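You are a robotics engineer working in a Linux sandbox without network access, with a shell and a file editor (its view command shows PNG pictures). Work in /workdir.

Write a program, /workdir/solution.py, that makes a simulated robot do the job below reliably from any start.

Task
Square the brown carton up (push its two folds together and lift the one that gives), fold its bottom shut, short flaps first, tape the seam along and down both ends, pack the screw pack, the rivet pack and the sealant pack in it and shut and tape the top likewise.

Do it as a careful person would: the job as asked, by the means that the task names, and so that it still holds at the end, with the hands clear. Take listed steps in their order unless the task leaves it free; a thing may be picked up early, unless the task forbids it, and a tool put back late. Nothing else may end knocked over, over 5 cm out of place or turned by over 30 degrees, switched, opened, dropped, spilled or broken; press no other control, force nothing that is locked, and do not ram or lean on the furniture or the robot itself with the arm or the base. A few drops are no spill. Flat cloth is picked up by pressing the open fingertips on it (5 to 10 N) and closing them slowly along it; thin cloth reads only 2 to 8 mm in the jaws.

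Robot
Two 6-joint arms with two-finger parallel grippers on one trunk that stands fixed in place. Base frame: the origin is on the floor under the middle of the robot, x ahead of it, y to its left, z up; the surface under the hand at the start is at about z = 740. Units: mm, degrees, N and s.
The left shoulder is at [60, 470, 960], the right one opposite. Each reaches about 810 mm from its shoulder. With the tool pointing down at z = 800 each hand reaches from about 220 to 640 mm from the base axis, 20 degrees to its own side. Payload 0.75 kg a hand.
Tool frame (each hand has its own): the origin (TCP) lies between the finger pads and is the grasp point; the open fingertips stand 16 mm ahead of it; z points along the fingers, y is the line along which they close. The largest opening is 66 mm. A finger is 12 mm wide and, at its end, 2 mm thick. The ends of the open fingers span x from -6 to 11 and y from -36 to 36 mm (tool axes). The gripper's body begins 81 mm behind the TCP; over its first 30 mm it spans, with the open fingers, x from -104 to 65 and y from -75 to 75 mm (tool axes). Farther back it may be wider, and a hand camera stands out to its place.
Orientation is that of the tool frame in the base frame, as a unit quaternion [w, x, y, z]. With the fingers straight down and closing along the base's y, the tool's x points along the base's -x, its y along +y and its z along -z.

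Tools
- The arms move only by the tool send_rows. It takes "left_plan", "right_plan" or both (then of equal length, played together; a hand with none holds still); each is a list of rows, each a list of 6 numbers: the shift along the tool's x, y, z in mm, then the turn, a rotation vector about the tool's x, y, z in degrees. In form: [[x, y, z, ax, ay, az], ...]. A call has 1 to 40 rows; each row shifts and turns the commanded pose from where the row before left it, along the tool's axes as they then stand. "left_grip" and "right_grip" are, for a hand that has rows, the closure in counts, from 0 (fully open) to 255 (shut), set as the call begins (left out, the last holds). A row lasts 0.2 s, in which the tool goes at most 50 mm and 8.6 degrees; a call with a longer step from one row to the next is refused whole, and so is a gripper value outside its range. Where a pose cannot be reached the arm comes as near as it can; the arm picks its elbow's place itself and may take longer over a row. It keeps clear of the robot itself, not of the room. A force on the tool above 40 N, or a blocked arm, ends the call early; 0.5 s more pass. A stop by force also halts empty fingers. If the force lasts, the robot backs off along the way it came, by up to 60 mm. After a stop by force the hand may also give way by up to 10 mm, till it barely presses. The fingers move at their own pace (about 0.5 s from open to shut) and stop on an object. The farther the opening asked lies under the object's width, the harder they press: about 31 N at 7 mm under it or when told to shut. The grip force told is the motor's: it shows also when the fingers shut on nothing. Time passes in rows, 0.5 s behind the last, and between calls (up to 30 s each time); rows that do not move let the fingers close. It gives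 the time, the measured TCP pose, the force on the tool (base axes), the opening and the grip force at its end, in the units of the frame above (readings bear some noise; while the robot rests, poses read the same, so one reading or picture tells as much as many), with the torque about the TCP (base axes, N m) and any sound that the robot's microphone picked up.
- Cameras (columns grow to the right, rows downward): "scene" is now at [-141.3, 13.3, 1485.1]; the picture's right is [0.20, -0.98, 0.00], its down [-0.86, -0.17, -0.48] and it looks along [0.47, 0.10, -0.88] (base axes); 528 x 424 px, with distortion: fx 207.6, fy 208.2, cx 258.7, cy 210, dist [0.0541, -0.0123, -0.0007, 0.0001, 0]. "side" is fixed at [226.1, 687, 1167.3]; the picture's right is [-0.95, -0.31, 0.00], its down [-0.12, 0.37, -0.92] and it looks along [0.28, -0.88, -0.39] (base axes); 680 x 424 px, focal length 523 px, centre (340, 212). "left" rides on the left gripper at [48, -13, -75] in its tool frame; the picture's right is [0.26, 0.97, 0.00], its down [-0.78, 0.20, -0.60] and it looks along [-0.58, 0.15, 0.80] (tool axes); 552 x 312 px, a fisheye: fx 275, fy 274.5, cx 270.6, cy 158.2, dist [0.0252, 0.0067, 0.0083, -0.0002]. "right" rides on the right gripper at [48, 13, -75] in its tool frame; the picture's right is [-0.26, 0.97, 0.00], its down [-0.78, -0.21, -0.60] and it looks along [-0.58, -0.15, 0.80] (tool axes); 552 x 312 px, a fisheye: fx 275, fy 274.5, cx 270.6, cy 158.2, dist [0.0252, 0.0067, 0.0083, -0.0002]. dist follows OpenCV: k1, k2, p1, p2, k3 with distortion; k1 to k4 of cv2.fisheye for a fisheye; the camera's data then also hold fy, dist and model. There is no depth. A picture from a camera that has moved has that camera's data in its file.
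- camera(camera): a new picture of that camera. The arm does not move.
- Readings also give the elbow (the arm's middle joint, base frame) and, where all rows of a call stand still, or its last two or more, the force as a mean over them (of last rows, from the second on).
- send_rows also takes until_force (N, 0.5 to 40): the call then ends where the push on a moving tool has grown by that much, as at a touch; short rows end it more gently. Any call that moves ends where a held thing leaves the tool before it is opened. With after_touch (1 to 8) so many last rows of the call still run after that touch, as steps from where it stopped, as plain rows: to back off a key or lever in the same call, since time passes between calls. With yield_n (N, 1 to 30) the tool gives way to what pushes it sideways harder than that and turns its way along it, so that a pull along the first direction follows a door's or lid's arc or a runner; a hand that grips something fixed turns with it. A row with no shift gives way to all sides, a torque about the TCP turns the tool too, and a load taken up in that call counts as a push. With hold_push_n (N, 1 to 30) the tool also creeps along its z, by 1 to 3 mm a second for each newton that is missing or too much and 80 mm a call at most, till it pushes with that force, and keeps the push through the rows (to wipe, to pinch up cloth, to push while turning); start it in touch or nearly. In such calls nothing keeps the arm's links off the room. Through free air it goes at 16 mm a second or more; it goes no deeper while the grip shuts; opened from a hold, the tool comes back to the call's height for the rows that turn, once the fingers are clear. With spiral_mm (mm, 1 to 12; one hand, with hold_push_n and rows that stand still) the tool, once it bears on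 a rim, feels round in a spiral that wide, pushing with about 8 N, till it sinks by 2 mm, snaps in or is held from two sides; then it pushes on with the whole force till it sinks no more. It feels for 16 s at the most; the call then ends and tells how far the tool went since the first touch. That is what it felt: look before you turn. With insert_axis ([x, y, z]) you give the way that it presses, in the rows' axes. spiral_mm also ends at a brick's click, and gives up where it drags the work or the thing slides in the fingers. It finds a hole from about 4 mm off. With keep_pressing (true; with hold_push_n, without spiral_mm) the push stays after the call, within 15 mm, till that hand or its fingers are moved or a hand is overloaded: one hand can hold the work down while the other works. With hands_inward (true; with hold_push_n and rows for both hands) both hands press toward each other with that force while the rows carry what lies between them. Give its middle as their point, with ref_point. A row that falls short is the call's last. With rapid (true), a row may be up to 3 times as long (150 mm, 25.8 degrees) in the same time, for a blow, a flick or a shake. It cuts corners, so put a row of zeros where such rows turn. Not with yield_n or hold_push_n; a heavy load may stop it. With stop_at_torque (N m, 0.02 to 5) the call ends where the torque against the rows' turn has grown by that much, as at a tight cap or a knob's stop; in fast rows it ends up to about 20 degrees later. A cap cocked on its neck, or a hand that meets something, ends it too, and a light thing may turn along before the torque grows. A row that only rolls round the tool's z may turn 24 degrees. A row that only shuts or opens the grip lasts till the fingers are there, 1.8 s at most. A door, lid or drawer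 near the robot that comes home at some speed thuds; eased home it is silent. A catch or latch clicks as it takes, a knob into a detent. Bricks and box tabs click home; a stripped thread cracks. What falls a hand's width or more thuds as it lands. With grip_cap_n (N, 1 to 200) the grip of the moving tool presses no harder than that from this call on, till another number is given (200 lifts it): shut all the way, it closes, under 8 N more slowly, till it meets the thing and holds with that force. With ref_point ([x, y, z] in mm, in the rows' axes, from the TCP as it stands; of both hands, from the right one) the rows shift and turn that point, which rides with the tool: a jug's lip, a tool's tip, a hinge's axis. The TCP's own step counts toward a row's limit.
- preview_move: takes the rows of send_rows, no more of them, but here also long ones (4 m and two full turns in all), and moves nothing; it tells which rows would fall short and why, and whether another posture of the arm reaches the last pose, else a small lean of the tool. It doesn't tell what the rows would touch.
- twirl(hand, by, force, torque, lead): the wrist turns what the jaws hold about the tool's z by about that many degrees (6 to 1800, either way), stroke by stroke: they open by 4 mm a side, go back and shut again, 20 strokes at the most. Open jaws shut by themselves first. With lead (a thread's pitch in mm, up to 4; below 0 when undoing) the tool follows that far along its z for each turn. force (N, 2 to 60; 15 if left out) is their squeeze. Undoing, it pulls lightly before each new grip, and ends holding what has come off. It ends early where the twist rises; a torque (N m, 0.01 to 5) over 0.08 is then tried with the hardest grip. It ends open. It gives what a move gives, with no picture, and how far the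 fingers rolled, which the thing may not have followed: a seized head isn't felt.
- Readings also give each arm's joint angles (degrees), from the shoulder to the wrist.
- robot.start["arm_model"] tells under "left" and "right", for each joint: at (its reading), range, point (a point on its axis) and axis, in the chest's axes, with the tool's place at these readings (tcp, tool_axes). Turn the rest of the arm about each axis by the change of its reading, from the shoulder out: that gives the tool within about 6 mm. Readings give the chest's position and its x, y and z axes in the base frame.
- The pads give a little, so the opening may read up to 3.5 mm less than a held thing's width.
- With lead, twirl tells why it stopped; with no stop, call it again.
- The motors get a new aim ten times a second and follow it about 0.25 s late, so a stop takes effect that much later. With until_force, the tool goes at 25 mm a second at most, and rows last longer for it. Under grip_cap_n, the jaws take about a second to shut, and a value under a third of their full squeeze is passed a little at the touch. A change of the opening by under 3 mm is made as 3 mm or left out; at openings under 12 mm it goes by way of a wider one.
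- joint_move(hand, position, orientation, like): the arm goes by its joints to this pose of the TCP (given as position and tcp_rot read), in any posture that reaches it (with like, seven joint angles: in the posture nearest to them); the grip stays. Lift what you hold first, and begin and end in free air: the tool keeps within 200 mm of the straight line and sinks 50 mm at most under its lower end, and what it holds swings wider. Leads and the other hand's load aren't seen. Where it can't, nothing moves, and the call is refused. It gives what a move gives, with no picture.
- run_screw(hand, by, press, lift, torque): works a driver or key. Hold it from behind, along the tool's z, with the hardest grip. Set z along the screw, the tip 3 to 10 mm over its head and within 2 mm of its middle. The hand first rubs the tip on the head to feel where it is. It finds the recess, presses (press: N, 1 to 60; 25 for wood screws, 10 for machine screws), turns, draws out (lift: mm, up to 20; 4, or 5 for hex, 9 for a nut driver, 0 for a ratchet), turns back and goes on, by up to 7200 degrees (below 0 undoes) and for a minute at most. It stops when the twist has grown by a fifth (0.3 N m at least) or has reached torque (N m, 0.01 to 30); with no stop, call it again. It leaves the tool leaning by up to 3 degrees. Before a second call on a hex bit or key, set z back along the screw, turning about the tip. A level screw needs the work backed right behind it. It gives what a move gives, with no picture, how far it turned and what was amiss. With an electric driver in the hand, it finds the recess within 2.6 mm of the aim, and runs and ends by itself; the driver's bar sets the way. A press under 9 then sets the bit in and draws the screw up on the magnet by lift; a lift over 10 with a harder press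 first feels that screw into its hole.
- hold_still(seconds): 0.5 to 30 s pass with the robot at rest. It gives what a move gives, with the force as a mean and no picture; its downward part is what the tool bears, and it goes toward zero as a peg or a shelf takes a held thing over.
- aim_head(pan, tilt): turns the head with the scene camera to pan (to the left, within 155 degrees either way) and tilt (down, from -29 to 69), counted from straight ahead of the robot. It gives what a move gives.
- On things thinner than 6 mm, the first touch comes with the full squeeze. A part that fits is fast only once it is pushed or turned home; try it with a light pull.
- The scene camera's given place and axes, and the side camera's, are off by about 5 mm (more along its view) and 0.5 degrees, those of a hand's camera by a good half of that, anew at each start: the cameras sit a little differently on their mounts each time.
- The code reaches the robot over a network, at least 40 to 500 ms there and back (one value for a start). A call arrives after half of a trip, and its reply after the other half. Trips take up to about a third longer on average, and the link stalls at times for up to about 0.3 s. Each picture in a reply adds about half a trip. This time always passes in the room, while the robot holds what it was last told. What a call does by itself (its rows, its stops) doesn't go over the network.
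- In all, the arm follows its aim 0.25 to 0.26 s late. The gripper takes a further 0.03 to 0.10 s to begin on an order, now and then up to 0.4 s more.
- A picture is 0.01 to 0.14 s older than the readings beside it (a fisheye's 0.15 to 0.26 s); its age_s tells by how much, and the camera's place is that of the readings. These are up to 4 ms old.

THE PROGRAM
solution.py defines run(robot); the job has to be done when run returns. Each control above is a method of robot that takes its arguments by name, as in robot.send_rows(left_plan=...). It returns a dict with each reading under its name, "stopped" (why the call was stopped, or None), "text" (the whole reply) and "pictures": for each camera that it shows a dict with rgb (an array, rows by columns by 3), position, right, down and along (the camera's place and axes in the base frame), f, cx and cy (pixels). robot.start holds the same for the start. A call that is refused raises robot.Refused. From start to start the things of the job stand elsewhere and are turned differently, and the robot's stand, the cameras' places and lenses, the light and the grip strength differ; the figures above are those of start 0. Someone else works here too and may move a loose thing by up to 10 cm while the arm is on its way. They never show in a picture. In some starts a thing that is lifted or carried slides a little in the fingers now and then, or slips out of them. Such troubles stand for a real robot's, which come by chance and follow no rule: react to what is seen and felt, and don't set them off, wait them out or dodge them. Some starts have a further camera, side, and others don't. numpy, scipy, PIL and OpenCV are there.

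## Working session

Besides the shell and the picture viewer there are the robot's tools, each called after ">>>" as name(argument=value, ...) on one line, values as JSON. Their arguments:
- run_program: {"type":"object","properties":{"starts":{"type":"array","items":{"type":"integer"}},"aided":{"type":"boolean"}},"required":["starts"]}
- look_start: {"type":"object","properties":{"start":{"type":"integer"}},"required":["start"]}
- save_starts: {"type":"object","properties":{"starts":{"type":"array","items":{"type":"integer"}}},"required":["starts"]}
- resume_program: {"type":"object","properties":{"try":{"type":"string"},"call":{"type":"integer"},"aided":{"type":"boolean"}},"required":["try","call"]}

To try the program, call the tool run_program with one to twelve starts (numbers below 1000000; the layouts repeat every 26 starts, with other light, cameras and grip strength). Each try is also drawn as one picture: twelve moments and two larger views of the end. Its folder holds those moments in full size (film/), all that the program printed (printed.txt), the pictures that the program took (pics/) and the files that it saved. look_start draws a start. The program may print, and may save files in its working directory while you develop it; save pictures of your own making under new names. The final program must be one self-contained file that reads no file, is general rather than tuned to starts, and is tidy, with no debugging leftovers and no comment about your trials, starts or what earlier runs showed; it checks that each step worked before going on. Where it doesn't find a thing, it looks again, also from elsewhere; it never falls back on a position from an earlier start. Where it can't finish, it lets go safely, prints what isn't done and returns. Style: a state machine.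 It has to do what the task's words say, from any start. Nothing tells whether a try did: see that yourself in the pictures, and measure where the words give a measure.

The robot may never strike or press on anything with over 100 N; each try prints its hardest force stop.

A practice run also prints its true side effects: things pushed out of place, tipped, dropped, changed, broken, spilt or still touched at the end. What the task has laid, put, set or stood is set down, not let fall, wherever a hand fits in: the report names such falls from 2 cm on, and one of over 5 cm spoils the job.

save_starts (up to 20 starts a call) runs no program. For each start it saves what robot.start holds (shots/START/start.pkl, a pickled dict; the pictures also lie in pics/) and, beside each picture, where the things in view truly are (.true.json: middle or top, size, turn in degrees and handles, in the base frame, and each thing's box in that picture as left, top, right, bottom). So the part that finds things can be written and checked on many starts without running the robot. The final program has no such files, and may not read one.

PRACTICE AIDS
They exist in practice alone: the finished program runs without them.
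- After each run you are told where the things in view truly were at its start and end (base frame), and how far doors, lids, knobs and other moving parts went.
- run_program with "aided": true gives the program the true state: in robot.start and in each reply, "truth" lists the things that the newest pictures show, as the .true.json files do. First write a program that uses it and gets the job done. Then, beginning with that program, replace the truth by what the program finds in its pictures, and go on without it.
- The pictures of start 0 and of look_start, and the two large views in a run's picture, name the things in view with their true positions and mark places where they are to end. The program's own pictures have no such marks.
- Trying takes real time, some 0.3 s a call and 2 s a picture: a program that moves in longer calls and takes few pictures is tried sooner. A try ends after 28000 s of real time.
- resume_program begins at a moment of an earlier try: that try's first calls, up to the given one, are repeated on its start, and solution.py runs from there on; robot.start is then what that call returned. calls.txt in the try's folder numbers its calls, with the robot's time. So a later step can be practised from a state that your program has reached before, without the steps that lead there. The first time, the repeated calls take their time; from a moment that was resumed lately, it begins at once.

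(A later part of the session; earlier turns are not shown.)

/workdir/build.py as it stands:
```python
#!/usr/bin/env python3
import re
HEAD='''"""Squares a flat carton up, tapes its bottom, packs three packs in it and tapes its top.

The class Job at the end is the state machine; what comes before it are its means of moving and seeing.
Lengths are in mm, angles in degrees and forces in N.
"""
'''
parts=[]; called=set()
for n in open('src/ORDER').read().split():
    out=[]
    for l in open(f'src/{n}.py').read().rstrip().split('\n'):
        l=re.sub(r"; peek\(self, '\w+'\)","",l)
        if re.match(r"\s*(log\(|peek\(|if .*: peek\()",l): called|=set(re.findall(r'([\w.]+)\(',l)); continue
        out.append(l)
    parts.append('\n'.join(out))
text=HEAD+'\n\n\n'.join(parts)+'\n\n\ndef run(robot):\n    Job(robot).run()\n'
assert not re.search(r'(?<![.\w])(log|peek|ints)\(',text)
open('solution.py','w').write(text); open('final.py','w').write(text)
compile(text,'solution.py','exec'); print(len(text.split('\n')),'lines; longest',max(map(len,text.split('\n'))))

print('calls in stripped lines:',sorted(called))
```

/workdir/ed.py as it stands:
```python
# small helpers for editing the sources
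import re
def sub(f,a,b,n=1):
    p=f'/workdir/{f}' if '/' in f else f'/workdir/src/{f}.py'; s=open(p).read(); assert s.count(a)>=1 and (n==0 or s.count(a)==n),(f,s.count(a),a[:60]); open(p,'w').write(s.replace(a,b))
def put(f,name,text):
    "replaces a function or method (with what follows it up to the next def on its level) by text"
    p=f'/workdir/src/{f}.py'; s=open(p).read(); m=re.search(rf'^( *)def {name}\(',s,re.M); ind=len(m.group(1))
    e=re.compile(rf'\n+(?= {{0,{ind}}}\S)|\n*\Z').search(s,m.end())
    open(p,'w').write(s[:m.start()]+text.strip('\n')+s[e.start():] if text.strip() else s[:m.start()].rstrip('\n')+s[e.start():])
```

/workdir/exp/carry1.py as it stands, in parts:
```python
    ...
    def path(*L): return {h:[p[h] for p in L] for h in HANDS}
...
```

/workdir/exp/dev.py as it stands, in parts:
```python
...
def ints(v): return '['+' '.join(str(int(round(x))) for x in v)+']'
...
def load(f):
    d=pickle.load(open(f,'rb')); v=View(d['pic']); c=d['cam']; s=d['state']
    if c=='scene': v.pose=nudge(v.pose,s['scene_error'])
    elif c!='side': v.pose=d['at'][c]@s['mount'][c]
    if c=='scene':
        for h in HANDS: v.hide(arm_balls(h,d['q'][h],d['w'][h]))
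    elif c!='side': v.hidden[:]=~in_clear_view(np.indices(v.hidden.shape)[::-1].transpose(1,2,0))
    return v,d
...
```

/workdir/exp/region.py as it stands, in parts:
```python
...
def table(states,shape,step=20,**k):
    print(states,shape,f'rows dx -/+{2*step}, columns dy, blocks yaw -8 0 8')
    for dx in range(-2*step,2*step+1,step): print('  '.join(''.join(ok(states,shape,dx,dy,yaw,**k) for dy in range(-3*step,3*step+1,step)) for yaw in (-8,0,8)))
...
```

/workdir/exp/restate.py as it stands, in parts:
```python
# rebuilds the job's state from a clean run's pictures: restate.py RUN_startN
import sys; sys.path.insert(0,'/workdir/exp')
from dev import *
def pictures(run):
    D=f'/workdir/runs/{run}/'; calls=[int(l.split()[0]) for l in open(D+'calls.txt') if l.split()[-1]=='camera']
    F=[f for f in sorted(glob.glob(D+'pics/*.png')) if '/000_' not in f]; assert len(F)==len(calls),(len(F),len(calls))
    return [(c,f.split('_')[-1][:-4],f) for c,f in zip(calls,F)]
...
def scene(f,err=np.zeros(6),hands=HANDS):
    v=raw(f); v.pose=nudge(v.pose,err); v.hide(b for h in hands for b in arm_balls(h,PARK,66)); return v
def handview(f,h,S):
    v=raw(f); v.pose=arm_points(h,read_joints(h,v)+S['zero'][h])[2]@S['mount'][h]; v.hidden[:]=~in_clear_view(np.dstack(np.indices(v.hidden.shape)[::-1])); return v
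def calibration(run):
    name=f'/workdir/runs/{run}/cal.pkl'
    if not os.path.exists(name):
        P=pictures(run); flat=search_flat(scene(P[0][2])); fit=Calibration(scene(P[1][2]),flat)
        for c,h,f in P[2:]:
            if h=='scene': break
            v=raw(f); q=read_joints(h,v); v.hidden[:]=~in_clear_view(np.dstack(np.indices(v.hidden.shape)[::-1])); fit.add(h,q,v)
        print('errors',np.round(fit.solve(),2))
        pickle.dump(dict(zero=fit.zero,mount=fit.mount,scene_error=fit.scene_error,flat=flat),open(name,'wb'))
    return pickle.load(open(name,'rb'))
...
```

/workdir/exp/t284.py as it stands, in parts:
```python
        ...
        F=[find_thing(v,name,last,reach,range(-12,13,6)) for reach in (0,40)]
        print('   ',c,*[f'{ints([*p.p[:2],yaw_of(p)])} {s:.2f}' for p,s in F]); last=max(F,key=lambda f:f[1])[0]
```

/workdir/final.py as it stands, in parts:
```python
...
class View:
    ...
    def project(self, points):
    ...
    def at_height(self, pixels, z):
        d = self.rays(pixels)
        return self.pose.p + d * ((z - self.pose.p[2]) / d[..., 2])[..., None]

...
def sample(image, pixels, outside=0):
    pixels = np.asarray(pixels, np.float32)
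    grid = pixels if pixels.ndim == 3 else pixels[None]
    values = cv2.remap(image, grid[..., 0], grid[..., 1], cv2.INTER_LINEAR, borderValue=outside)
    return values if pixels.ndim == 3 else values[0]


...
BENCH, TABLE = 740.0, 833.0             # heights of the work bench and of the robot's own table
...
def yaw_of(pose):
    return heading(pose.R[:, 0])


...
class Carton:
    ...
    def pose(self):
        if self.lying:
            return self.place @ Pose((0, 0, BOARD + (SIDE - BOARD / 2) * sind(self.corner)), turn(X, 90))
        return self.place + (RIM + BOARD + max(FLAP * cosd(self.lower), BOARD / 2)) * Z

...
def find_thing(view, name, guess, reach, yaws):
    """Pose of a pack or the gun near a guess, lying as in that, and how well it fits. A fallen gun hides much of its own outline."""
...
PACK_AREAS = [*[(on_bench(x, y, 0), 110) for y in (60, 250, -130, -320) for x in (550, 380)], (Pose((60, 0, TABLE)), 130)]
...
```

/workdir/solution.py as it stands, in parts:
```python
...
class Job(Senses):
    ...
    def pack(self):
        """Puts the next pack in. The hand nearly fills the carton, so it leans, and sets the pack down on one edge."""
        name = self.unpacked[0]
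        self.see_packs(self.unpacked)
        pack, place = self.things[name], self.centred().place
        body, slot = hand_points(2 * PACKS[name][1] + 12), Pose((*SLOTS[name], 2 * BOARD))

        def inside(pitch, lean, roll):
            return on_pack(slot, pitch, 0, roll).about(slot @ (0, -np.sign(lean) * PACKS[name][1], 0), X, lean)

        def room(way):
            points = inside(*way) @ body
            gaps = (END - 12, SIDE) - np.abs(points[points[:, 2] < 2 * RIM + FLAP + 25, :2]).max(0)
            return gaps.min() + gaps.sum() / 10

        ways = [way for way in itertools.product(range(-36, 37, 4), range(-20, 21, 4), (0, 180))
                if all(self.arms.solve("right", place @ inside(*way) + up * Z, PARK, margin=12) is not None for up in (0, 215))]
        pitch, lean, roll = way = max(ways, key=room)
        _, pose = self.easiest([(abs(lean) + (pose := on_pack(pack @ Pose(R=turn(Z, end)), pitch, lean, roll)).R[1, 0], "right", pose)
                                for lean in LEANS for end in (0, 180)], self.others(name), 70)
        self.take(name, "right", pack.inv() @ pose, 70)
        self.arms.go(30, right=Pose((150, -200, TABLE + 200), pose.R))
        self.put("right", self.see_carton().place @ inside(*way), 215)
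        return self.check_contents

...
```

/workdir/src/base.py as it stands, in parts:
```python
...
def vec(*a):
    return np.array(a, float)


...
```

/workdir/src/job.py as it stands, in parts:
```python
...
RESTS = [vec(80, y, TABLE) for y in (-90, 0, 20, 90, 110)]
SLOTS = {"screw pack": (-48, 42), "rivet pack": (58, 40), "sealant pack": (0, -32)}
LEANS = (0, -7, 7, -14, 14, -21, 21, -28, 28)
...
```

```bash
cd /workdir && cat exp/tapes.py; python3 exp/tapes.py 135
```

```text
# the pictures of both end walls after each taping, from clean runs
import sys,glob,json,cv2,numpy as np
rows=[]
for d in sorted(glob.glob(f'/workdir/runs/{sys.argv[1]}_*')):
    T=[]
    for f in sorted(glob.glob(d+'/pics/*_left.json')+glob.glob(d+'/pics/*_right.json')):
        n=int(f.split('/')[-1][:3]); 
        if n>200 and 'left' in f:
            r=min((g for g in glob.glob(d+'/pics/*_right.png') if int(g.split('/')[-1][:3])>n),default=None)
            T+=[f[:-4]+'png',r]
    T=[cv2.resize(cv2.imread(f)[:230,110:440],None,fx=.5,fy=.5,interpolation=cv2.INTER_AREA) for f in T[-4:] if f]
    if len(T)==4:
        cv2.putText(T[0],d[-3:],(2,14),0,.5,(0,255,255),1); rows.append(np.hstack(T))
rows+=[rows[0]*0]*(len(rows)%2)
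cv2.imwrite('/workdir/v/a.png',np.vstack([np.hstack(rows[k:k+2]) for k in range(0,len(rows),2)]))
```

View /workdir/v/a.png

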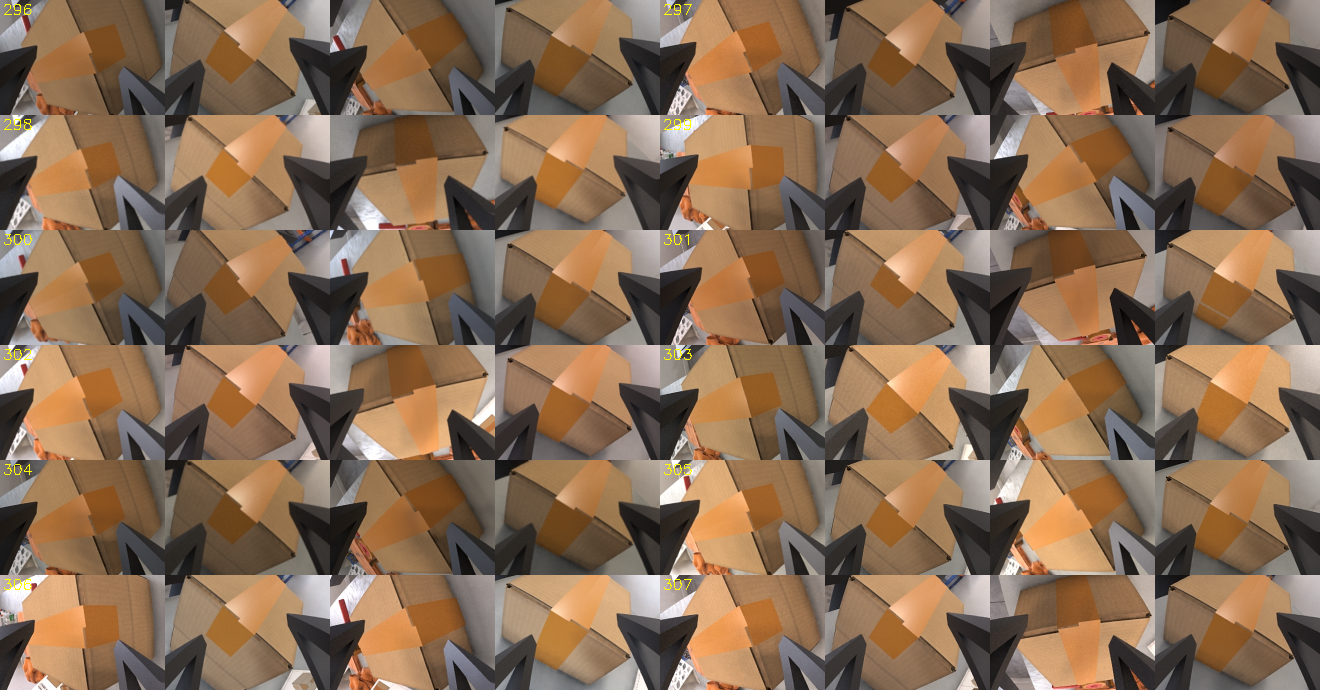

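```bash
cd /workdir && python3 - <<'X'
import sys; sys.path.insert(0,'/workdir/exp')
from restate import *
rows=[]
def crop(f):
    i=cv2.imread(f)
    i=cv2.resize(i[110:400,40:400],(258,208),interpolation=cv2.INTER_AREA) if 'scene' in f else cv2.resize(i[:, 80:470],(258,208),interpolation=cv2.INTER_AREA)
    cv2.putText(i,f.split('/')[-3][-3:]+' '+os.path.basename(f)[:-4],(2,14),0,.45,(0,255,255),1); return i
for run in ('135_start296','135_start305','135_start304'):
    P=pictures(run); k=next(k for k,p in enumerate(P) if k>3 and p[1]=='scene')
    print(run,' '.join(f'{c}:{h[0]}' for c,h,f in P[k:k+10]))
    rows.append(np.hstack([crop(p[2]) for p in P[k:k+6]]))
P=pictures('135_start307'); print(' '.join(f'{k}={c}:{h[0]}' for k,(c,h,f) in enumerate(P) if 270<c<360))
pickle.dump(rows,open('v/rows.pkl','wb'))
k=next(k for k in range(len(P)-1,0,-1) if P[k][1]=='right' and P[k-1][1]=='scene' and P[k+1][1]=='scene' and P[k+2][1]=='scene' and P[k+3][1]=='scene' and 300<P[k][0]<350)
rows.append(np.hstack([crop(p[2]) for p in P[k-2:k+4]]))
cv2.imwrite('v/a.png',np.vstack(rows))
X
```

```text
135_start296 46:s 47:s 48:s 49:s 53:l 56:l 60:s 61:s 62:s 66:r
135_start305 46:s 47:s 48:s 49:s 53:r 56:r 60:s 61:s 62:s 66:r
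135_start304 49:s 50:s 51:s 52:s 56:l 59:l 70:s 71:s 72:s 76:l
67=272:r 68=275:r 69=281:s 70=288:s 71=291:r 72=293:s 73=294:s 74=295:s 75=299:r 76=302:r 77=308:s 78=315:s 79=318:r 80=320:s 81=321:s 82=325:r 83=328:r 84=332:s 85=333:s 86=334:s 87=337:r 88=339:s 89=340:s 90=344:r 91=347:r 92=353:sTraceback (most recent call last):
  File "<stdin>", line 14, in <module>
StopIteration
```

View /workdir/v/a.png

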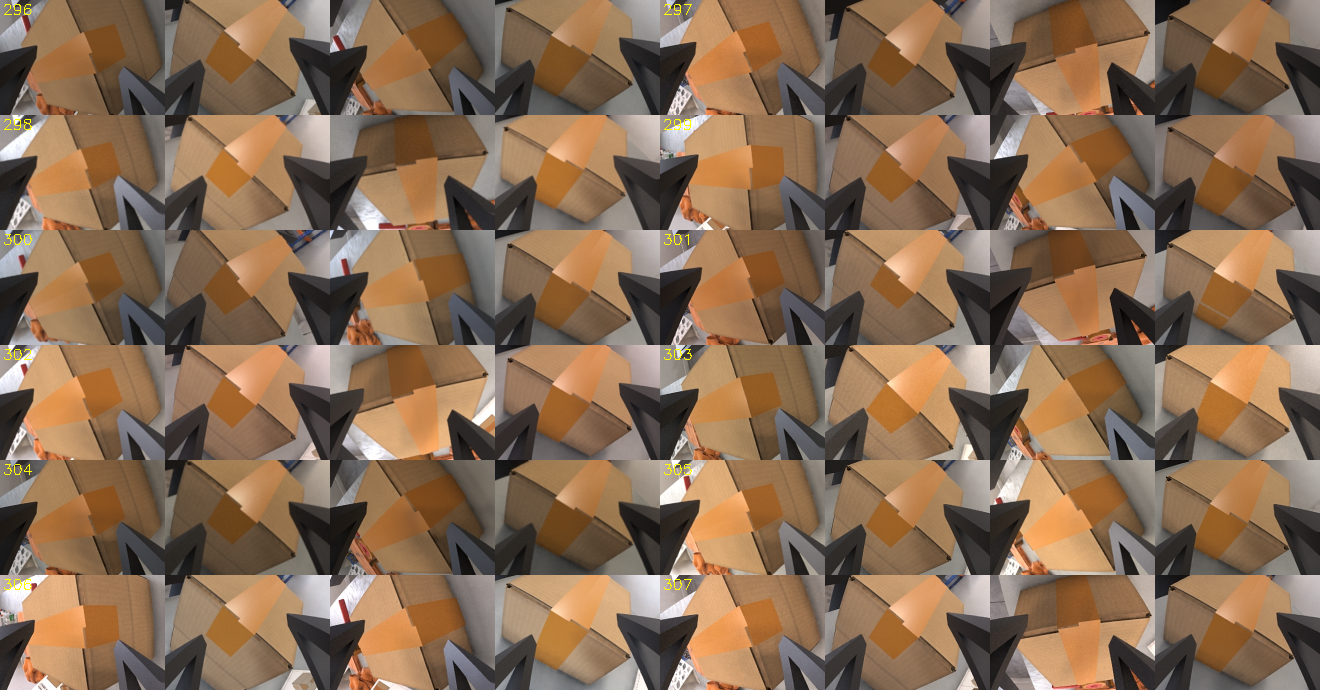

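```bash
cd /workdir && python3 - <<'X'
import sys; sys.path.insert(0,'/workdir/exp')
from restate import *
rows=[]
def crop(f):
    i=cv2.imread(f)
    i=cv2.resize(i[110:400,40:400],(258,208),interpolation=cv2.INTER_AREA) if 'scene' in f else cv2.resize(i[:, 80:470],(258,208),interpolation=cv2.INTER_AREA)
    cv2.putText(i,f.split('/')[-3][-3:]+' '+os.path.basename(f)[:-4],(2,14),0,.45,(0,255,255),1); return i
for run in ('135_start296','135_start305','135_start304'):
    P=pictures(run); k=next(k for k,p in enumerate(P) if k>3 and p[1]=='scene')+3
    rows.append(np.hstack([crop(p[2]) for p in P[k:k+4]]))
P=pictures('135_start307'); rows.append(np.hstack([crop(p[2]) for p in P[81:85]]))
cv2.imwrite('v/b.png',np.vstack(rows))
run='135_start307'; S=calibration(run); name='sealant pack'
v=scene(P[80][2],S['scene_error']); last,s=find_thing(v,name,*PACK_AREAS[-1],range(-90,90,12)); print(ints([*last.p,yaw_of(last)]),s)
for k in (82,83):
    v=handview(P[k][2],'right',S); F=[find_thing(v,name,last,reach,range(-12,13,6)) for reach in (0,40)]
    print(k,*[f'{ints([*p.p[:2],yaw_of(p)])} {s:.2f}' for p,s in F]); last=max(F,key=lambda f:f[1]-np.linalg.norm(f[0].p-last.p)/120)[0]
X
```

```text
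errors [0.3 0.2 0.3 0.3 0.3 0.3 0.3 0.3 0.3 0.4 0.5 0.3 0.3]
[79 90 833 1] 0.8782608695652174
82 [100 95 0] 0.65 [85 95 0] 0.79
83 [109 95 0] 0.62 [105 95 0] 0.64
```

View /workdir/v/b.png

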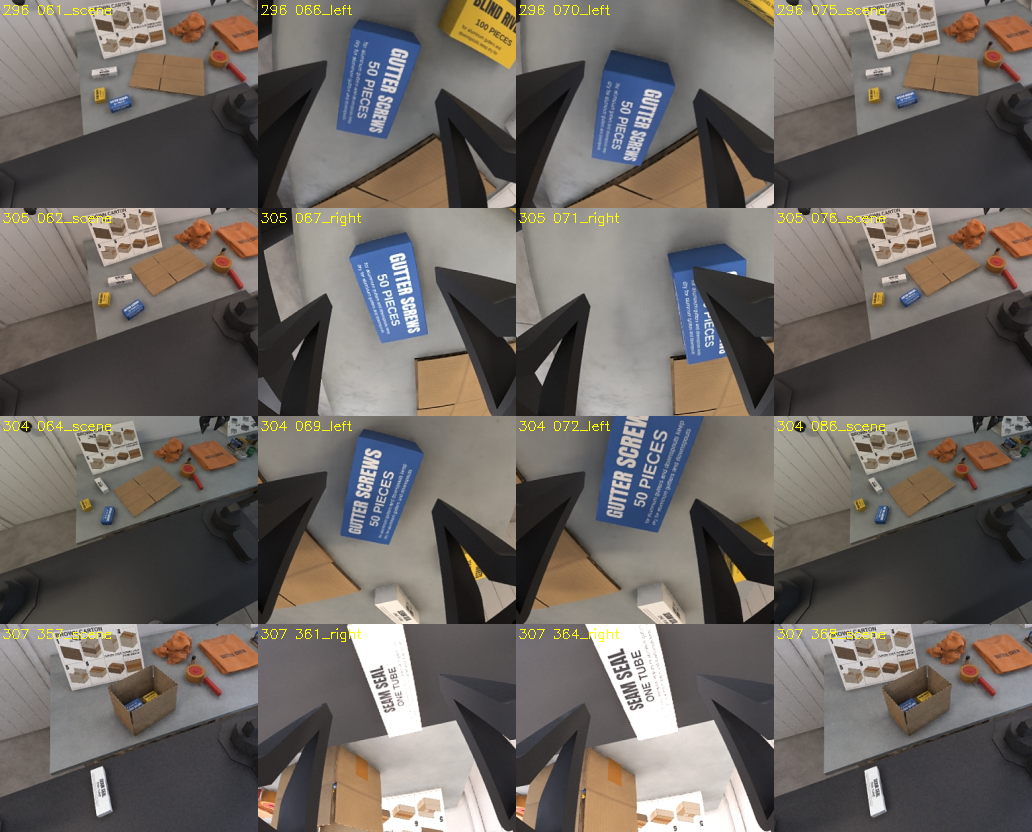

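```bash
cd /workdir && grep -n "^JOINT_LOW\|^JOINT_HIGH\|^TABLE\|^BENCH\|TABLE =" src/base.py; python3 - <<'X'
import sys; sys.path.insert(0,'/workdir/exp')
from restate import *
C=pickle.load(open('/workdir/v/close.pkl','rb'))
for run,h,f,f2,name,last in [c for c in C if c[4]=='sealant pack' and c[5].p[2]>TABLE-1][::2]:
    S=calibration(run); o=f'{run[-3:]} at {ints([*last.p[:2],yaw_of(last)])}'
    for g in (f,f2):
        if not g: continue
        v=handview(g,h,S); far=vec(last.p[0]+67.5,last.p[1],TABLE+34); hit=v.at_height(v.project(far),TABLE)
        xs=np.arange(120,260); l=sample(v.light,v.project(np.c_[xs,0*xs+last.p[1]+42,0*xs+TABLE])); e=xs[np.argmax(np.diff(l))]
        o+=f' | eye {ints(v.pose.p)} far end over x={hit[0]:.0f} edge {e}'
    print(o)
X
```

```text
100:JOINT_LOW = vec(-175, -104, 2, -175, -105, -175)
101:JOINT_HIGH = vec(175, 70, 178, 175, 126, 175)
272 at [75 89 -1] | eye [174 75 1002] far end over x=135 edge 124 | eye [137 75 969] far end over x=145 edge 120
274 at [85 93 0] | eye [-8 105 993] far end over x=196 edge 179 | eye [29 107 965] far end over x=196 edge 180
276 at [78 89 0] | eye [168 76 994] far end over x=139 edge 138 | eye [135 78 959] far end over x=149 edge 120
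278 at [76 87 0] | eye [165 75 997] far end over x=138 edge 121 | eye [130 74 967] far end over x=148 edge 120
280 at [83 94 -1] | eye [179 79 998] far end over x=143 edge 123 | eye [143 81 963] far end over x=153 edge 125
282 at [78 90 0] | eye [181 73 1002] far end over x=137 edge 133 | eye [150 72 970] far end over x=145 edge 120
284 at [74 88 1] | eye [-24 100 998] far end over x=184 edge 177
284 at [74 88 1] | eye [-24 101 998] far end over x=184 edge 178
284 at [74 88 1] | eye [-24 103 999] far end over x=184 edge 178 | eye [18 101 963] far end over x=185 edge 178
286 at [85 91 0] | eye [182 76 997] far end over x=145 edge 135 | eye [148 76 963] far end over x=154 edge 130
288 at [80 -4 0] | eye [166 -15 987] far end over x=143 edge 135 | eye [133 -16 960] far end over x=153 edge 120
290 at [78 86 0] | eye [-20 107 1001] far end over x=187 edge 175 | eye [23 104 962] far end over x=189 edge 175
293 at [76 92 -1] | eye [171 75 999] far end over x=136 edge 124 | eye [138 79 969] far end over x=145 edge 121
295 at [70 95 0] | eye [-35 107 1001] far end over x=181 edge 179 | eye [8 108 964] far end over x=183 edge 179
```

```bash
cd /workdir && python3 - <<'X'
from ed import *
sub('job','''pitch, lean, roll)).R[1, 0], "right", pose)''','''pitch, lean, roll)).R[:, 0] @ (Y - X), "right", pose)''')
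sub('job','''        """Puts the next pack in. The hand nearly fills the carton, so it leans, and sets the pack down on one edge."""
''','''        """Puts the next pack in. The hand nearly fills the carton, so it leans, and sets the pack down on one edge.

        The pack is taken with the camera facing the robot, for it stands out best against the robot's own table."""
''')
X
./build.py | head -1 && diff final_135.py solution.py; cp solution.py final_136.py; rm -rf src_bak20; cp -r src src_bak20; timeout 500 ./dry.py 2>&1 | tail -5; cmp solution.py final_136.py
```

```text
1860 lines; longest 169
1826c1826,1828
<         """Puts the next pack in. The hand nearly fills the carton, so it leans, and sets the pack down on one edge."""
---
>         """Puts the next pack in. The hand nearly fills the carton, so it leans, and sets the pack down on one edge.
> 
>         The pack is taken with the camera facing the robot, for it stands out best against the robot's own table."""
1843c1845
<         _, pose = self.easiest([(abs(lean) + (pose := on_pack(pack @ Pose(R=turn(Z, end)), pitch, lean, roll)).R[1, 0], "right", pose)
---
>         _, pose = self.easiest([(abs(lean) + (pose := on_pack(pack @ Pose(R=turn(Z, end)), pitch, lean, roll)).R[:, 0] @ (Y - X), "right", pose)
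survey: the pictures of the flat carton do not agree
survey: the pictures of the flat carton do not agree
survey: the pictures of the flat carton do not agree
Not done: squaring the carton up, shutting and taping its bottom, packing the screw pack, packing the rivet pack, packing the sealant pack, shutting and taping its top
dry ok, time 924
```

>>> run_program(starts=[308,309,310,311,312,313,314,315,316,317,318,319])

```text
start 308: the program ran to its end; ended at 1040 s after 464 calls; force stops 0; side effects: none; picture: runs/136_start308/film.png
truly, at the start (base frame, mm): brown carton middle [337.0, -125.0, 742.0], turned -68.0 degrees; screw pack middle [326.0, 149.0, 760.0], turned -61.0 degrees; brown carton inside top [295.0, -142.0, 828.0], turned -68.0 degrees; rivet pack middle [425.0, 275.0, 758.0], turned -95.0 degrees; sealant pack middle [475.0, 167.0, 757.0], turned -85.0 degrees; brown carton left bottom flap middle [240.0, -126.0, 749.0], turned to 0.0 degrees (shut 90.0, open 0.0); brown carton left wall middle [324.0, -93.0, 749.0], turned to 2.0 degrees (shut 90.0, open 0.0); brown carton front bottom flap middle [249.0, -160.0, 742.0], turned to 0.0 degrees (shut 90.0, open 0.0); brown carton left top flap middle [407.0, -59.0, 749.0], turned to 0.0 degrees (shut 90.0, open 0.0); brown carton front top flap middle [424.0, -91.0, 742.0], turned to 0.0 degrees (shut 90.0, open 0.0); brown carton back bottom flap middle [312.0, -318.0, 752.0], turned to 0.0 degrees (shut 90.0, open 0.0); brown carton back wall middle [399.0, -283.0, 752.0], turned to 178.0 degrees (shut 90.0, open 0.0); brown carton back top flap middle [486.0, -249.0, 752.0], turned to 0.0 degrees (shut 90.0, open 0.0); brown carton right top flap middle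 [496.0, -283.0, 745.0], turned to -0.0 degrees (shut 90.0, open 0.0)
truly, at the end (base frame, mm): brown carton middle [486.0, -140.0, 792.0], turned -76.0 degrees; screw pack middle [427.0, -102.0, 767.0], turned 20.0 degrees; brown carton inside top [402.0, -161.0, 748.0], turned -76.0 degrees; rivet pack middle [449.0, -217.0, 765.0], turned -165.0 degrees; sealant pack middle [367.0, -172.0, 764.0], turned 14.0 degrees; red tape gun middle [402.0, -464.0, 769.0], turned -12.0 degrees; brown carton right top flap middle [420.0, -238.0, 839.0], turned to 90.0 degrees (shut 90.0, open 0.0); brown carton right wall middle [431.0, -280.0, 792.0], turned to 89.5 degrees (shut 90.0, open 0.0)
truly, parts that move: brown carton left bottom flap turns from 90 (shut) to 0 (open) degrees: 0 at the start, 0 to 95.3 on the way, 89.7 at the end; brown carton left wall turns from 90 (shut) to 0 (open) degrees: 2 at the start, 2 to 90.7 on the way, 89.5 at the end; brown carton front bottom flap turns from 90 (shut) to 0 (open) degrees: 0 at the start, -1.5 to 90.3 on the way, 90 at the end; brown carton left top flap turns from 90 (shut) to 0 (open) degrees: 0 at the start, -0.2 to 107.1 on the way, 90 at the end; brown carton front top flap turns from 90 (shut) to 0 (open) degrees: 0 at the start, -4.3 to 90.3 on the way, 90.3 at the end; brown carton back bottom flap turns from 90 (shut) to 0 (open) degrees: 0 at the start, -8.7 to 90.3 on the way, 90 at the end; brown carton back wall turns from 90 (shut) to 0 (open) degrees: 178 at the start, 89.3 to 178 on the way, 90.5 at the end; brown carton back top flap turns from 90 (shut) to 0 (open) degrees: 0 at the start, -3.6 to 90.3 on the way, 90.2 at the end
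keep_shut: the carton has turned too far to be taped
keep_shut: the carton has turned too far to be taped

start 309: the program ran to its end; ended at 1110 s after 524 calls; force stops 0; side effects: none; picture: runs/136_start309/film.png
truly, at the start (base frame, mm): screw pack middle [327.0, 110.0, 760.0], turned -103.0 degrees; brown carton inside top [382.0, -145.0, 828.0], turned -90.0 degrees; rivet pack middle [467.0, 156.0, 758.0], turned -95.0 degrees; sealant pack middle [556.0, 111.0, 757.0], turned -10.0 degrees; brown carton left bottom flap middle [336.0, -110.0, 749.0], turned to 0.0 degrees (shut 90.0, open 0.0); brown carton front bottom flap middle [333.0, -145.0, 742.0], turned to 0.0 degrees (shut 90.0, open 0.0); brown carton left wall middle [426.0, -109.0, 749.0], turned to 2.0 degrees (shut 90.0, open 0.0); brown carton back bottom flap middle [334.0, -315.0, 752.0], turned to 0.0 degrees (shut 90.0, open 0.0); brown carton back wall middle [427.0, -314.0, 752.0], turned to 178.0 degrees (shut 90.0, open 0.0); brown carton left top flap middle [516.0, -109.0, 749.0], turned to 0.0 degrees (shut 90.0, open 0.0); brown carton front top flap middle [520.0, -144.0, 742.0], turned to 0.0 degrees (shut 90.0, open 0.0); brown carton back top flap middle [521.0, -314.0, 752.0], turned to 0.0 degrees (shut 90.0, open 0.0)
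truly, at the end (base frame, mm): brown carton middle [486.0, -136.0, 792.0], turned -75.0 degrees; screw pack middle [428.0, -100.0, 767.0], turned 20.0 degrees; brown carton inside top [402.0, -159.0, 748.0], turned -75.0 degrees; rivet pack middle [456.0, -206.0, 765.0], turned -164.0 degrees; sealant pack middle [371.0, -167.0, 764.0], turned 15.0 degrees; brown carton right top flap middle [422.0, -238.0, 839.0], turned to 90.0 degrees (shut 90.0, open 0.0); red tape gun middle [447.0, -575.0, 769.0], turned 16.0 degrees; brown carton right wall middle [434.0, -280.0, 792.0], turned to 87.8 degrees (shut 90.0, open 0.0); brown carton back top flap middle [362.0, -176.0, 843.0], turned to 90.2 degrees (shut 90.0, open 0.0)
truly, parts that move: brown carton left bottom flap turns from 90 (shut) to 0 (open) degrees: 0 at the start, 0 to 114.3 on the way, 89.7 at the end; brown carton front bottom flap turns from 90 (shut) to 0 (open) degrees: 0 at the start, -0.6 to 90.3 on the way, 90 at the end; brown carton left wall turns from 90 (shut) to 0 (open) degrees: 2 at the start, 2 to 91 on the way, 87.8 at the end; brown carton back bottom flap turns from 90 (shut) to 0 (open) degrees: 0 at the start, -8.7 to 90.3 on the way, 90 at the end; brown carton back wall turns from 90 (shut) to 0 (open) degrees: 178 at the start, 89 to 178 on the way, 92.2 at the end; brown carton left top flap turns from 90 (shut) to 0 (open) degrees: 0 at the start, -0.3 to 111.1 on the way, 90 at the end; brown carton front top flap turns from 90 (shut) to 0 (open) degrees: 0 at the start, -1.4 to 90.3 on the way, 90.3 at the end; brown carton back top flap turns from 90 (shut) to 0 (open) degrees: 0 at the start, -1.5 to 90.3 on the way, 90.2 at the end
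clear_bench: the rivet pack is no longer where it was
return_gun: an arm was stopped on its way
retrieve_gun: the tape gun has not come along

start 310: the program ran to its end; ended at 938 s after 429 calls; force stops 0; side effects: none; picture: runs/136_start310/film.png
truly, at the start (base frame, mm): screw pack middle [326.0, 44.0, 760.0], turned -73.0 degrees; brown carton inside top [443.0, -232.0, 828.0], turned -91.0 degrees; rivet pack middle [445.0, 110.0, 758.0], turned -69.0 degrees; sealant pack middle [503.0, -3.0, 757.0], turned -122.0 degrees; brown carton left bottom flap middle [399.0, -196.0, 749.0], turned to 0.0 degrees (shut 90.0, open 0.0); brown carton front bottom flap middle [394.0, -231.0, 742.0], turned to 0.0 degrees (shut 90.0, open 0.0); brown carton left wall middle [489.0, -197.0, 749.0], turned to 2.0 degrees (shut 90.0, open 0.0); brown carton back bottom flap middle [392.0, -401.0, 752.0], turned to 0.0 degrees (shut 90.0, open 0.0); brown carton back wall middle [486.0, -402.0, 752.0], turned to 178.0 degrees (shut 90.0, open 0.0); brown carton left top flap middle [578.0, -198.0, 749.0], turned to 0.0 degrees (shut 90.0, open 0.0); brown carton front top flap middle [582.0, -234.0, 742.0], turned to 0.0 degrees (shut 90.0, open 0.0); brown carton back top flap middle [580.0, -403.0, 752.0], turned to 0.0 degrees (shut 90.0, open 0.0)
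truly, at the end (base frame, mm): brown carton middle [500.0, -140.0, 792.0], turned -77.0 degrees; screw pack middle [438.0, -106.0, 767.0], turned 13.0 degrees; rivet pack middle [455.0, -209.0, 765.0], turned -168.0 degrees; sealant pack middle [376.0, -166.0, 764.0], turned 10.0 degrees; brown carton right top flap middle [433.0, -238.0, 839.0], turned to 90.0 degrees (shut 90.0, open 0.0); brown carton right wall middle [443.0, -280.0, 792.0], turned to 89.2 degrees (shut 90.0, open 0.0)
truly, parts that move: brown carton left bottom flap turns from 90 (shut) to 0 (open) degrees: 0 at the start, 0 to 97.3 on the way, 89.7 at the end; brown carton front bottom flap turns from 90 (shut) to 0 (open) degrees: 0 at the start, -1.2 to 90.3 on the way, 90 at the end; brown carton left wall turns from 90 (shut) to 0 (open) degrees: 2 at the start, 2 to 90.5 on the way, 89.2 at the end; brown carton back bottom flap turns from 90 (shut) to 0 (open) degrees: 0 at the start, -7.4 to 90.3 on the way, 90 at the end; brown carton back wall turns from 90 (shut) to 0 (open) degrees: 178 at the start, 89.5 to 178 on the way, 90.8 at the end; brown carton left top flap turns from 90 (shut) to 0 (open) degrees: 0 at the start, -0.3 to 101.3 on the way, 90 at the end; brown carton front top flap turns from 90 (shut) to 0 (open) degrees: 0 at the start, -0.3 to 90.3 on the way, 90.3 at the end; brown carton back top flap turns from 90 (shut) to 0 (open) degrees: 0 at the start, -2.5 to 90.3 on the way, 90.2 at the end
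tape_left_end: the right hand cannot get to [336. 136. 872.]

start 311: the program ran to its end; ended at 998 s after 421 calls; force stops 0; side effects: none; picture: runs/136_start311/film.png
truly, at the start (base frame, mm): brown carton middle [395.0, -190.0, 742.0], turned -84.0 degrees; screw pack middle [370.0, 16.0, 760.0], turned -106.0 degrees; brown carton inside top [351.0, -195.0, 828.0], turned -84.0 degrees; rivet pack middle [446.0, 127.0, 758.0], turned -90.0 degrees; sealant pack middle [515.0, 12.0, 757.0], turned -58.0 degrees; brown carton back wall middle [413.0, -359.0, 752.0], turned to 178.0 degrees (shut 90.0, open 0.0); brown carton back top flap middle [506.0, -349.0, 752.0], turned to 0.0 degrees (shut 90.0, open 0.0); brown carton right wall middle [416.0, -394.0, 745.0], turned to 2.0 degrees (shut 90.0, open 0.0); brown carton back bottom flap middle [319.0, -369.0, 752.0], turned to 0.0 degrees (shut 90.0, open 0.0); brown carton left wall middle [391.0, -155.0, 749.0], turned to 2.0 degrees (shut 90.0, open 0.0); brown carton front top flap middle [488.0, -180.0, 742.0], turned to 0.0 degrees (shut 90.0, open 0.0); brown carton right top flap middle [506.0, -385.0, 745.0], turned to -0.0 degrees (shut 90.0, open 0.0); brown carton left top flap middle [481.0, -146.0, 749.0], turned to 0.0 degrees (shut 90.0, open 0.0); brown carton front bottom flap middle [302.0, -200.0, 742.0], turned to 0.0 degrees (shut 90.0, open 0.0); brown carton right bottom flap middle [327.0, -403.0, 745.0], turned to -0.0 degrees (shut 90.0, open 0.0); brown carton left bottom flap middle [302.0, -164.0, 749.0], turned to 0.0 degrees (shut 90.0, open 0.0)
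truly, at the end (base frame, mm): brown carton middle [485.0, -134.0, 792.0], turned -77.0 degrees; screw pack middle [428.0, -100.0, 767.0], turned 17.0 degrees; brown carton inside top [401.0, -154.0, 748.0], turned -77.0 degrees; rivet pack middle [450.0, -206.0, 765.0], turned -166.0 degrees; sealant pack middle [370.0, -168.0, 764.0], turned 15.0 degrees; brown carton right top flap middle [418.0, -235.0, 839.0], turned to 90.0 degrees (shut 90.0, open 0.0); brown carton right wall middle [430.0, -276.0, 792.0], turned to 87.7 degrees (shut 90.0, open 0.0); brown carton back top flap middle [360.0, -171.0, 843.0], turned to 90.2 degrees (shut 90.0, open 0.0)
truly, parts that move: brown carton back wall turns from 90 (shut) to 0 (open) degrees: 178 at the start, 89.6 to 178 on the way, 92.3 at the end; brown carton back top flap turns from 90 (shut) to 0 (open) degrees: 0 at the start, -0.9 to 90.3 on the way, 90.2 at the end; brown carton right wall turns from 90 (shut) to 0 (open) degrees: 2 at the start, 2 to 90.4 on the way, 87.7 at the end; brown carton back bottom flap turns from 90 (shut) to 0 (open) degrees: 0 at the start, -8.8 to 90.3 on the way, 90 at the end; brown carton left wall turns from 90 (shut) to 0 (open) degrees: 2 at the start, 2 to 90.4 on the way, 87.7 at the end; brown carton front top flap turns from 90 (shut) to 0 (open) degrees: 0 at the start, -2 to 90.3 on the way, 90.3 at the end; brown carton right top flap turns from 90 (shut) to 0 (open) degrees: -0 at the start, -0 to 106.3 on the way, 90 at the end; brown carton left top flap turns from 90 (shut) to 0 (open) degrees: 0 at the start, -0.2 to 108.5 on the way, 90 at the end

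start 312: the program ran to its end; ended at 1736 s after 780 calls; force stops 0; side effects: none; picture: runs/136_start312/film.png
truly, at the start (base frame, mm): brown carton middle [480.0, -120.0, 742.0], turned -119.0 degrees; screw pack middle [335.0, 146.0, 760.0], turned -3.0 degrees; brown carton inside top [441.0, -99.0, 828.0], turned -119.0 degrees; rivet pack middle [428.0, 231.0, 758.0], turned -87.0 degrees; sealant pack middle [552.0, 128.0, 757.0], turned -63.0 degrees; brown carton back bottom flap middle [316.0, -225.0, 752.0], turned to 0.0 degrees (shut 90.0, open 0.0); brown carton front bottom flap middle [398.0, -75.0, 742.0], turned to 0.0 degrees (shut 90.0, open 0.0); brown carton back wall middle [399.0, -269.0, 752.0], turned to 178.0 degrees (shut 90.0, open 0.0); brown carton left bottom flap middle [418.0, -46.0, 749.0], turned to 0.0 degrees (shut 90.0, open 0.0); brown carton left wall middle [497.0, -89.0, 749.0], turned to 2.0 degrees (shut 90.0, open 0.0); brown carton back top flap middle [481.0, -314.0, 752.0], turned to 0.0 degrees (shut 90.0, open 0.0); brown carton front top flap middle [562.0, -165.0, 742.0], turned to 0.0 degrees (shut 90.0, open 0.0); brown carton left top flap middle [576.0, -132.0, 749.0], turned to 0.0 degrees (shut 90.0, open 0.0)
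truly, at the end (base frame, mm): brown carton middle [489.0, -142.0, 792.0], turned -76.0 degrees; screw pack middle [435.0, -103.0, 767.0], turned 17.0 degrees; brown carton inside top [405.0, -163.0, 748.0], turned -76.0 degrees; rivet pack middle [451.0, -209.0, 765.0], turned -166.0 degrees; sealant pack middle [373.0, -174.0, 764.0], turned 13.0 degrees; brown carton right top flap middle [425.0, -239.0, 839.0], turned to 90.0 degrees (shut 90.0, open 0.0); red tape gun middle [474.0, -537.0, 769.0], turned -5.0 degrees; brown carton right wall middle [435.0, -281.0, 792.0], turned to 90.2 degrees (shut 90.0, open 0.0); brown carton back top flap middle [363.0, -174.0, 843.0], turned to 90.2 degrees (shut 90.0, open 0.0)
truly, parts that move: brown carton back bottom flap turns from 90 (shut) to 0 (open) degrees: 0 at the start, -7.9 to 90.3 on the way, 90 at the end; brown carton front bottom flap turns from 90 (shut) to 0 (open) degrees: 0 at the start, -0.7 to 90.3 on the way, 90 at the end; brown carton back wall turns from 90 (shut) to 0 (open) degrees: 178 at the start, 88 to 178 on the way, 89.8 at the end; brown carton left bottom flap turns from 90 (shut) to 0 (open) degrees: 0 at the start, 0 to 106.4 on the way, 89.7 at the end; brown carton left wall turns from 90 (shut) to 0 (open) degrees: 2 at the start, 2 to 92 on the way, 90.2 at the end; brown carton back top flap turns from 90 (shut) to 0 (open) degrees: 0 at the start, -1.2 to 90.3 on the way, 90.2 at the end; brown carton front top flap turns from 90 (shut) to 0 (open) degrees: 0 at the start, -1.5 to 90.3 on the way, 90.3 at the end; brown carton left top flap turns from 90 (shut) to 0 (open) degrees: 0 at the start, -0.1 to 109 on the way, 90 at the end
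tape_right_end: an arm was stopped on its way
seat_gun: an arm was stopped on its way
Not done: tape is not seen down both ends of the top seam

start 313: the program ran to its end; ended at 1018 s after 420 calls; force stops 0; side effects: none; picture: runs/136_start313/film.png
truly, at the start (base frame, mm): brown carton middle [392.0, -99.0, 742.0], turned -58.0 degrees; screw pack middle [377.0, 96.0, 760.0], turned -120.0 degrees; brown carton inside top [354.0, -122.0, 828.0], turned -58.0 degrees; rivet pack middle [428.0, 209.0, 758.0], turned -78.0 degrees; sealant pack middle [591.0, 114.0, 757.0], turned -32.0 degrees; brown carton back bottom flap middle [402.0, -292.0, 752.0], turned to 0.0 degrees (shut 90.0, open 0.0); brown carton front bottom flap middle [312.0, -148.0, 742.0], turned to 0.0 degrees (shut 90.0, open 0.0); brown carton left bottom flap middle [297.0, -116.0, 749.0], turned to 0.0 degrees (shut 90.0, open 0.0); brown carton back wall middle [482.0, -243.0, 752.0], turned to 178.0 degrees (shut 90.0, open 0.0); brown carton left wall middle [374.0, -69.0, 749.0], turned to 2.0 degrees (shut 90.0, open 0.0); brown carton right bottom flap middle [424.0, -320.0, 745.0], turned to -0.0 degrees (shut 90.0, open 0.0); brown carton right wall middle [500.0, -273.0, 745.0], turned to 2.0 degrees (shut 90.0, open 0.0); brown carton back top flap middle [561.0, -194.0, 752.0], turned to 0.0 degrees (shut 90.0, open 0.0); brown carton front top flap middle [472.0, -49.0, 742.0], turned to 0.0 degrees (shut 90.0, open 0.0); brown carton left top flap middle [450.0, -21.0, 749.0], turned to 0.0 degrees (shut 90.0, open 0.0); brown carton right top flap middle [577.0, -225.0, 745.0], turned to -0.0 degrees (shut 90.0, open 0.0)
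truly, at the end (base frame, mm): brown carton middle [486.0, -129.0, 792.0], turned -76.0 degrees; screw pack middle [425.0, -96.0, 767.0], turned 14.0 degrees; brown carton inside top [402.0, -150.0, 748.0], turned -76.0 degrees; rivet pack middle [449.0, -202.0, 765.0], turned -164.0 degrees; sealant pack middle [367.0, -161.0, 764.0], turned 15.0 degrees; red tape gun middle [429.0, -520.0, 769.0], turned 1.0 degrees; brown carton right top flap middle [420.0, -230.0, 839.0], turned to 90.0 degrees (shut 90.0, open 0.0); brown carton right wall middle [432.0, -272.0, 792.0], turned to 87.7 degrees (shut 90.0, open 0.0)
truly, parts that move: brown carton back bottom flap turns from 90 (shut) to 0 (open) degrees: 0 at the start, -8.6 to 90.3 on the way, 90 at the end; brown carton front bottom flap turns from 90 (shut) to 0 (open) degrees: 0 at the start, -0.6 to 90.3 on the way, 90 at the end; brown carton left bottom flap turns from 90 (shut) to 0 (open) degrees: 0 at the start, 0 to 107.7 on the way, 89.7 at the end; brown carton back wall turns from 90 (shut) to 0 (open) degrees: 178 at the start, 89.8 to 178 on the way, 92.3 at the end; brown carton left wall turns from 90 (shut) to 0 (open) degrees: 2 at the start, 2 to 90.2 on the way, 87.7 at the end; brown carton right bottom flap turns from 90 (shut) to 0 (open) degrees: -0 at the start, -0 to 109.4 on the way, 89.7 at the end; brown carton right wall turns from 90 (shut) to 0 (open) degrees: 2 at the start, 2 to 90.1 on the way, 87.7 at the end; brown carton back top flap turns from 90 (shut) to 0 (open) degrees: 0 at the start, -1.5 to 90.3 on the way, 90.2 at the end

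start 314: the program ran to its end; ended at 1236 s after 508 calls; force stops 0; side effects: none; picture: runs/136_start314/film.png
truly, at the start (base frame, mm): brown carton middle [519.0, -160.0, 742.0], turned -111.0 degrees; screw pack middle [329.0, 69.0, 760.0], turned 140.0 degrees; brown carton inside top [478.0, -144.0, 828.0], turned -111.0 degrees; rivet pack middle [476.0, 123.0, 758.0], turned -118.0 degrees; sealant pack middle [469.0, 36.0, 757.0], turned -80.0 degrees; brown carton back bottom flap middle [372.0, -286.0, 752.0], turned to 0.0 degrees (shut 90.0, open 0.0); brown carton right bottom flap middle [363.0, -320.0, 745.0], turned to -0.0 degrees (shut 90.0, open 0.0); brown carton left bottom flap middle [448.0, -96.0, 749.0], turned to 0.0 degrees (shut 90.0, open 0.0); brown carton back wall middle [460.0, -319.0, 752.0], turned to 178.0 degrees (shut 90.0, open 0.0); brown carton front bottom flap middle [432.0, -127.0, 742.0], turned to 0.0 degrees (shut 90.0, open 0.0); brown carton left wall middle [532.0, -127.0, 749.0], turned to 2.0 degrees (shut 90.0, open 0.0); brown carton back top flap middle [548.0, -352.0, 752.0], turned to 0.0 degrees (shut 90.0, open 0.0); brown carton front top flap middle [607.0, -193.0, 742.0], turned to 0.0 degrees (shut 90.0, open 0.0); brown carton left top flap middle [616.0, -159.0, 749.0], turned to 0.0 degrees (shut 90.0, open 0.0)
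truly, at the end (base frame, mm): brown carton middle [491.0, -134.0, 792.0], turned -77.0 degrees; screw pack middle [432.0, -98.0, 767.0], turned -161.0 degrees; brown carton inside top [406.0, -153.0, 748.0], turned -77.0 degrees; rivet pack middle [455.0, -206.0, 765.0], turned -165.0 degrees; sealant pack middle [374.0, -162.0, 764.0], turned 14.0 degrees; brown carton right top flap middle [423.0, -233.0, 839.0], turned to 90.0 degrees (shut 90.0, open 0.0); brown carton right wall middle [435.0, -275.0, 792.0], turned to 87.8 degrees (shut 90.0, open 0.0)
truly, parts that move: brown carton back bottom flap turns from 90 (shut) to 0 (open) degrees: 0 at the start, -8.5 to 90.3 on the way, 90 at the end; brown carton right bottom flap turns from 90 (shut) to 0 (open) degrees: -0 at the start, -0.3 to 107.5 on the way, 89.7 at the end; brown carton left bottom flap turns from 90 (shut) to 0 (open) degrees: 0 at the start, 0 to 112.6 on the way, 89.7 at the end; brown carton back wall turns from 90 (shut) to 0 (open) degrees: 178 at the start, 89.8 to 178 on the way, 92.2 at the end; brown carton front bottom flap turns from 90 (shut) to 0 (open) degrees: 0 at the start, -1.2 to 90.3 on the way, 90 at the end; brown carton left wall turns from 90 (shut) to 0 (open) degrees: 2 at the start, 2 to 90.2 on the way, 87.8 at the end; brown carton back top flap turns from 90 (shut) to 0 (open) degrees: 0 at the start, -1 to 90.3 on the way, 90.2 at the end; brown carton front top flap turns from 90 (shut) to 0 (open) degrees: 0 at the start, -2.1 to 90.3 on the way, 90.3 at the end

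start 315: the program crashed; ended at 735 s after 322 calls; force stops 0; side effects: parcel screws is still touched; parcel rivets is still touched; parcel sealant is still touched; picture: runs/136_start315/film.png
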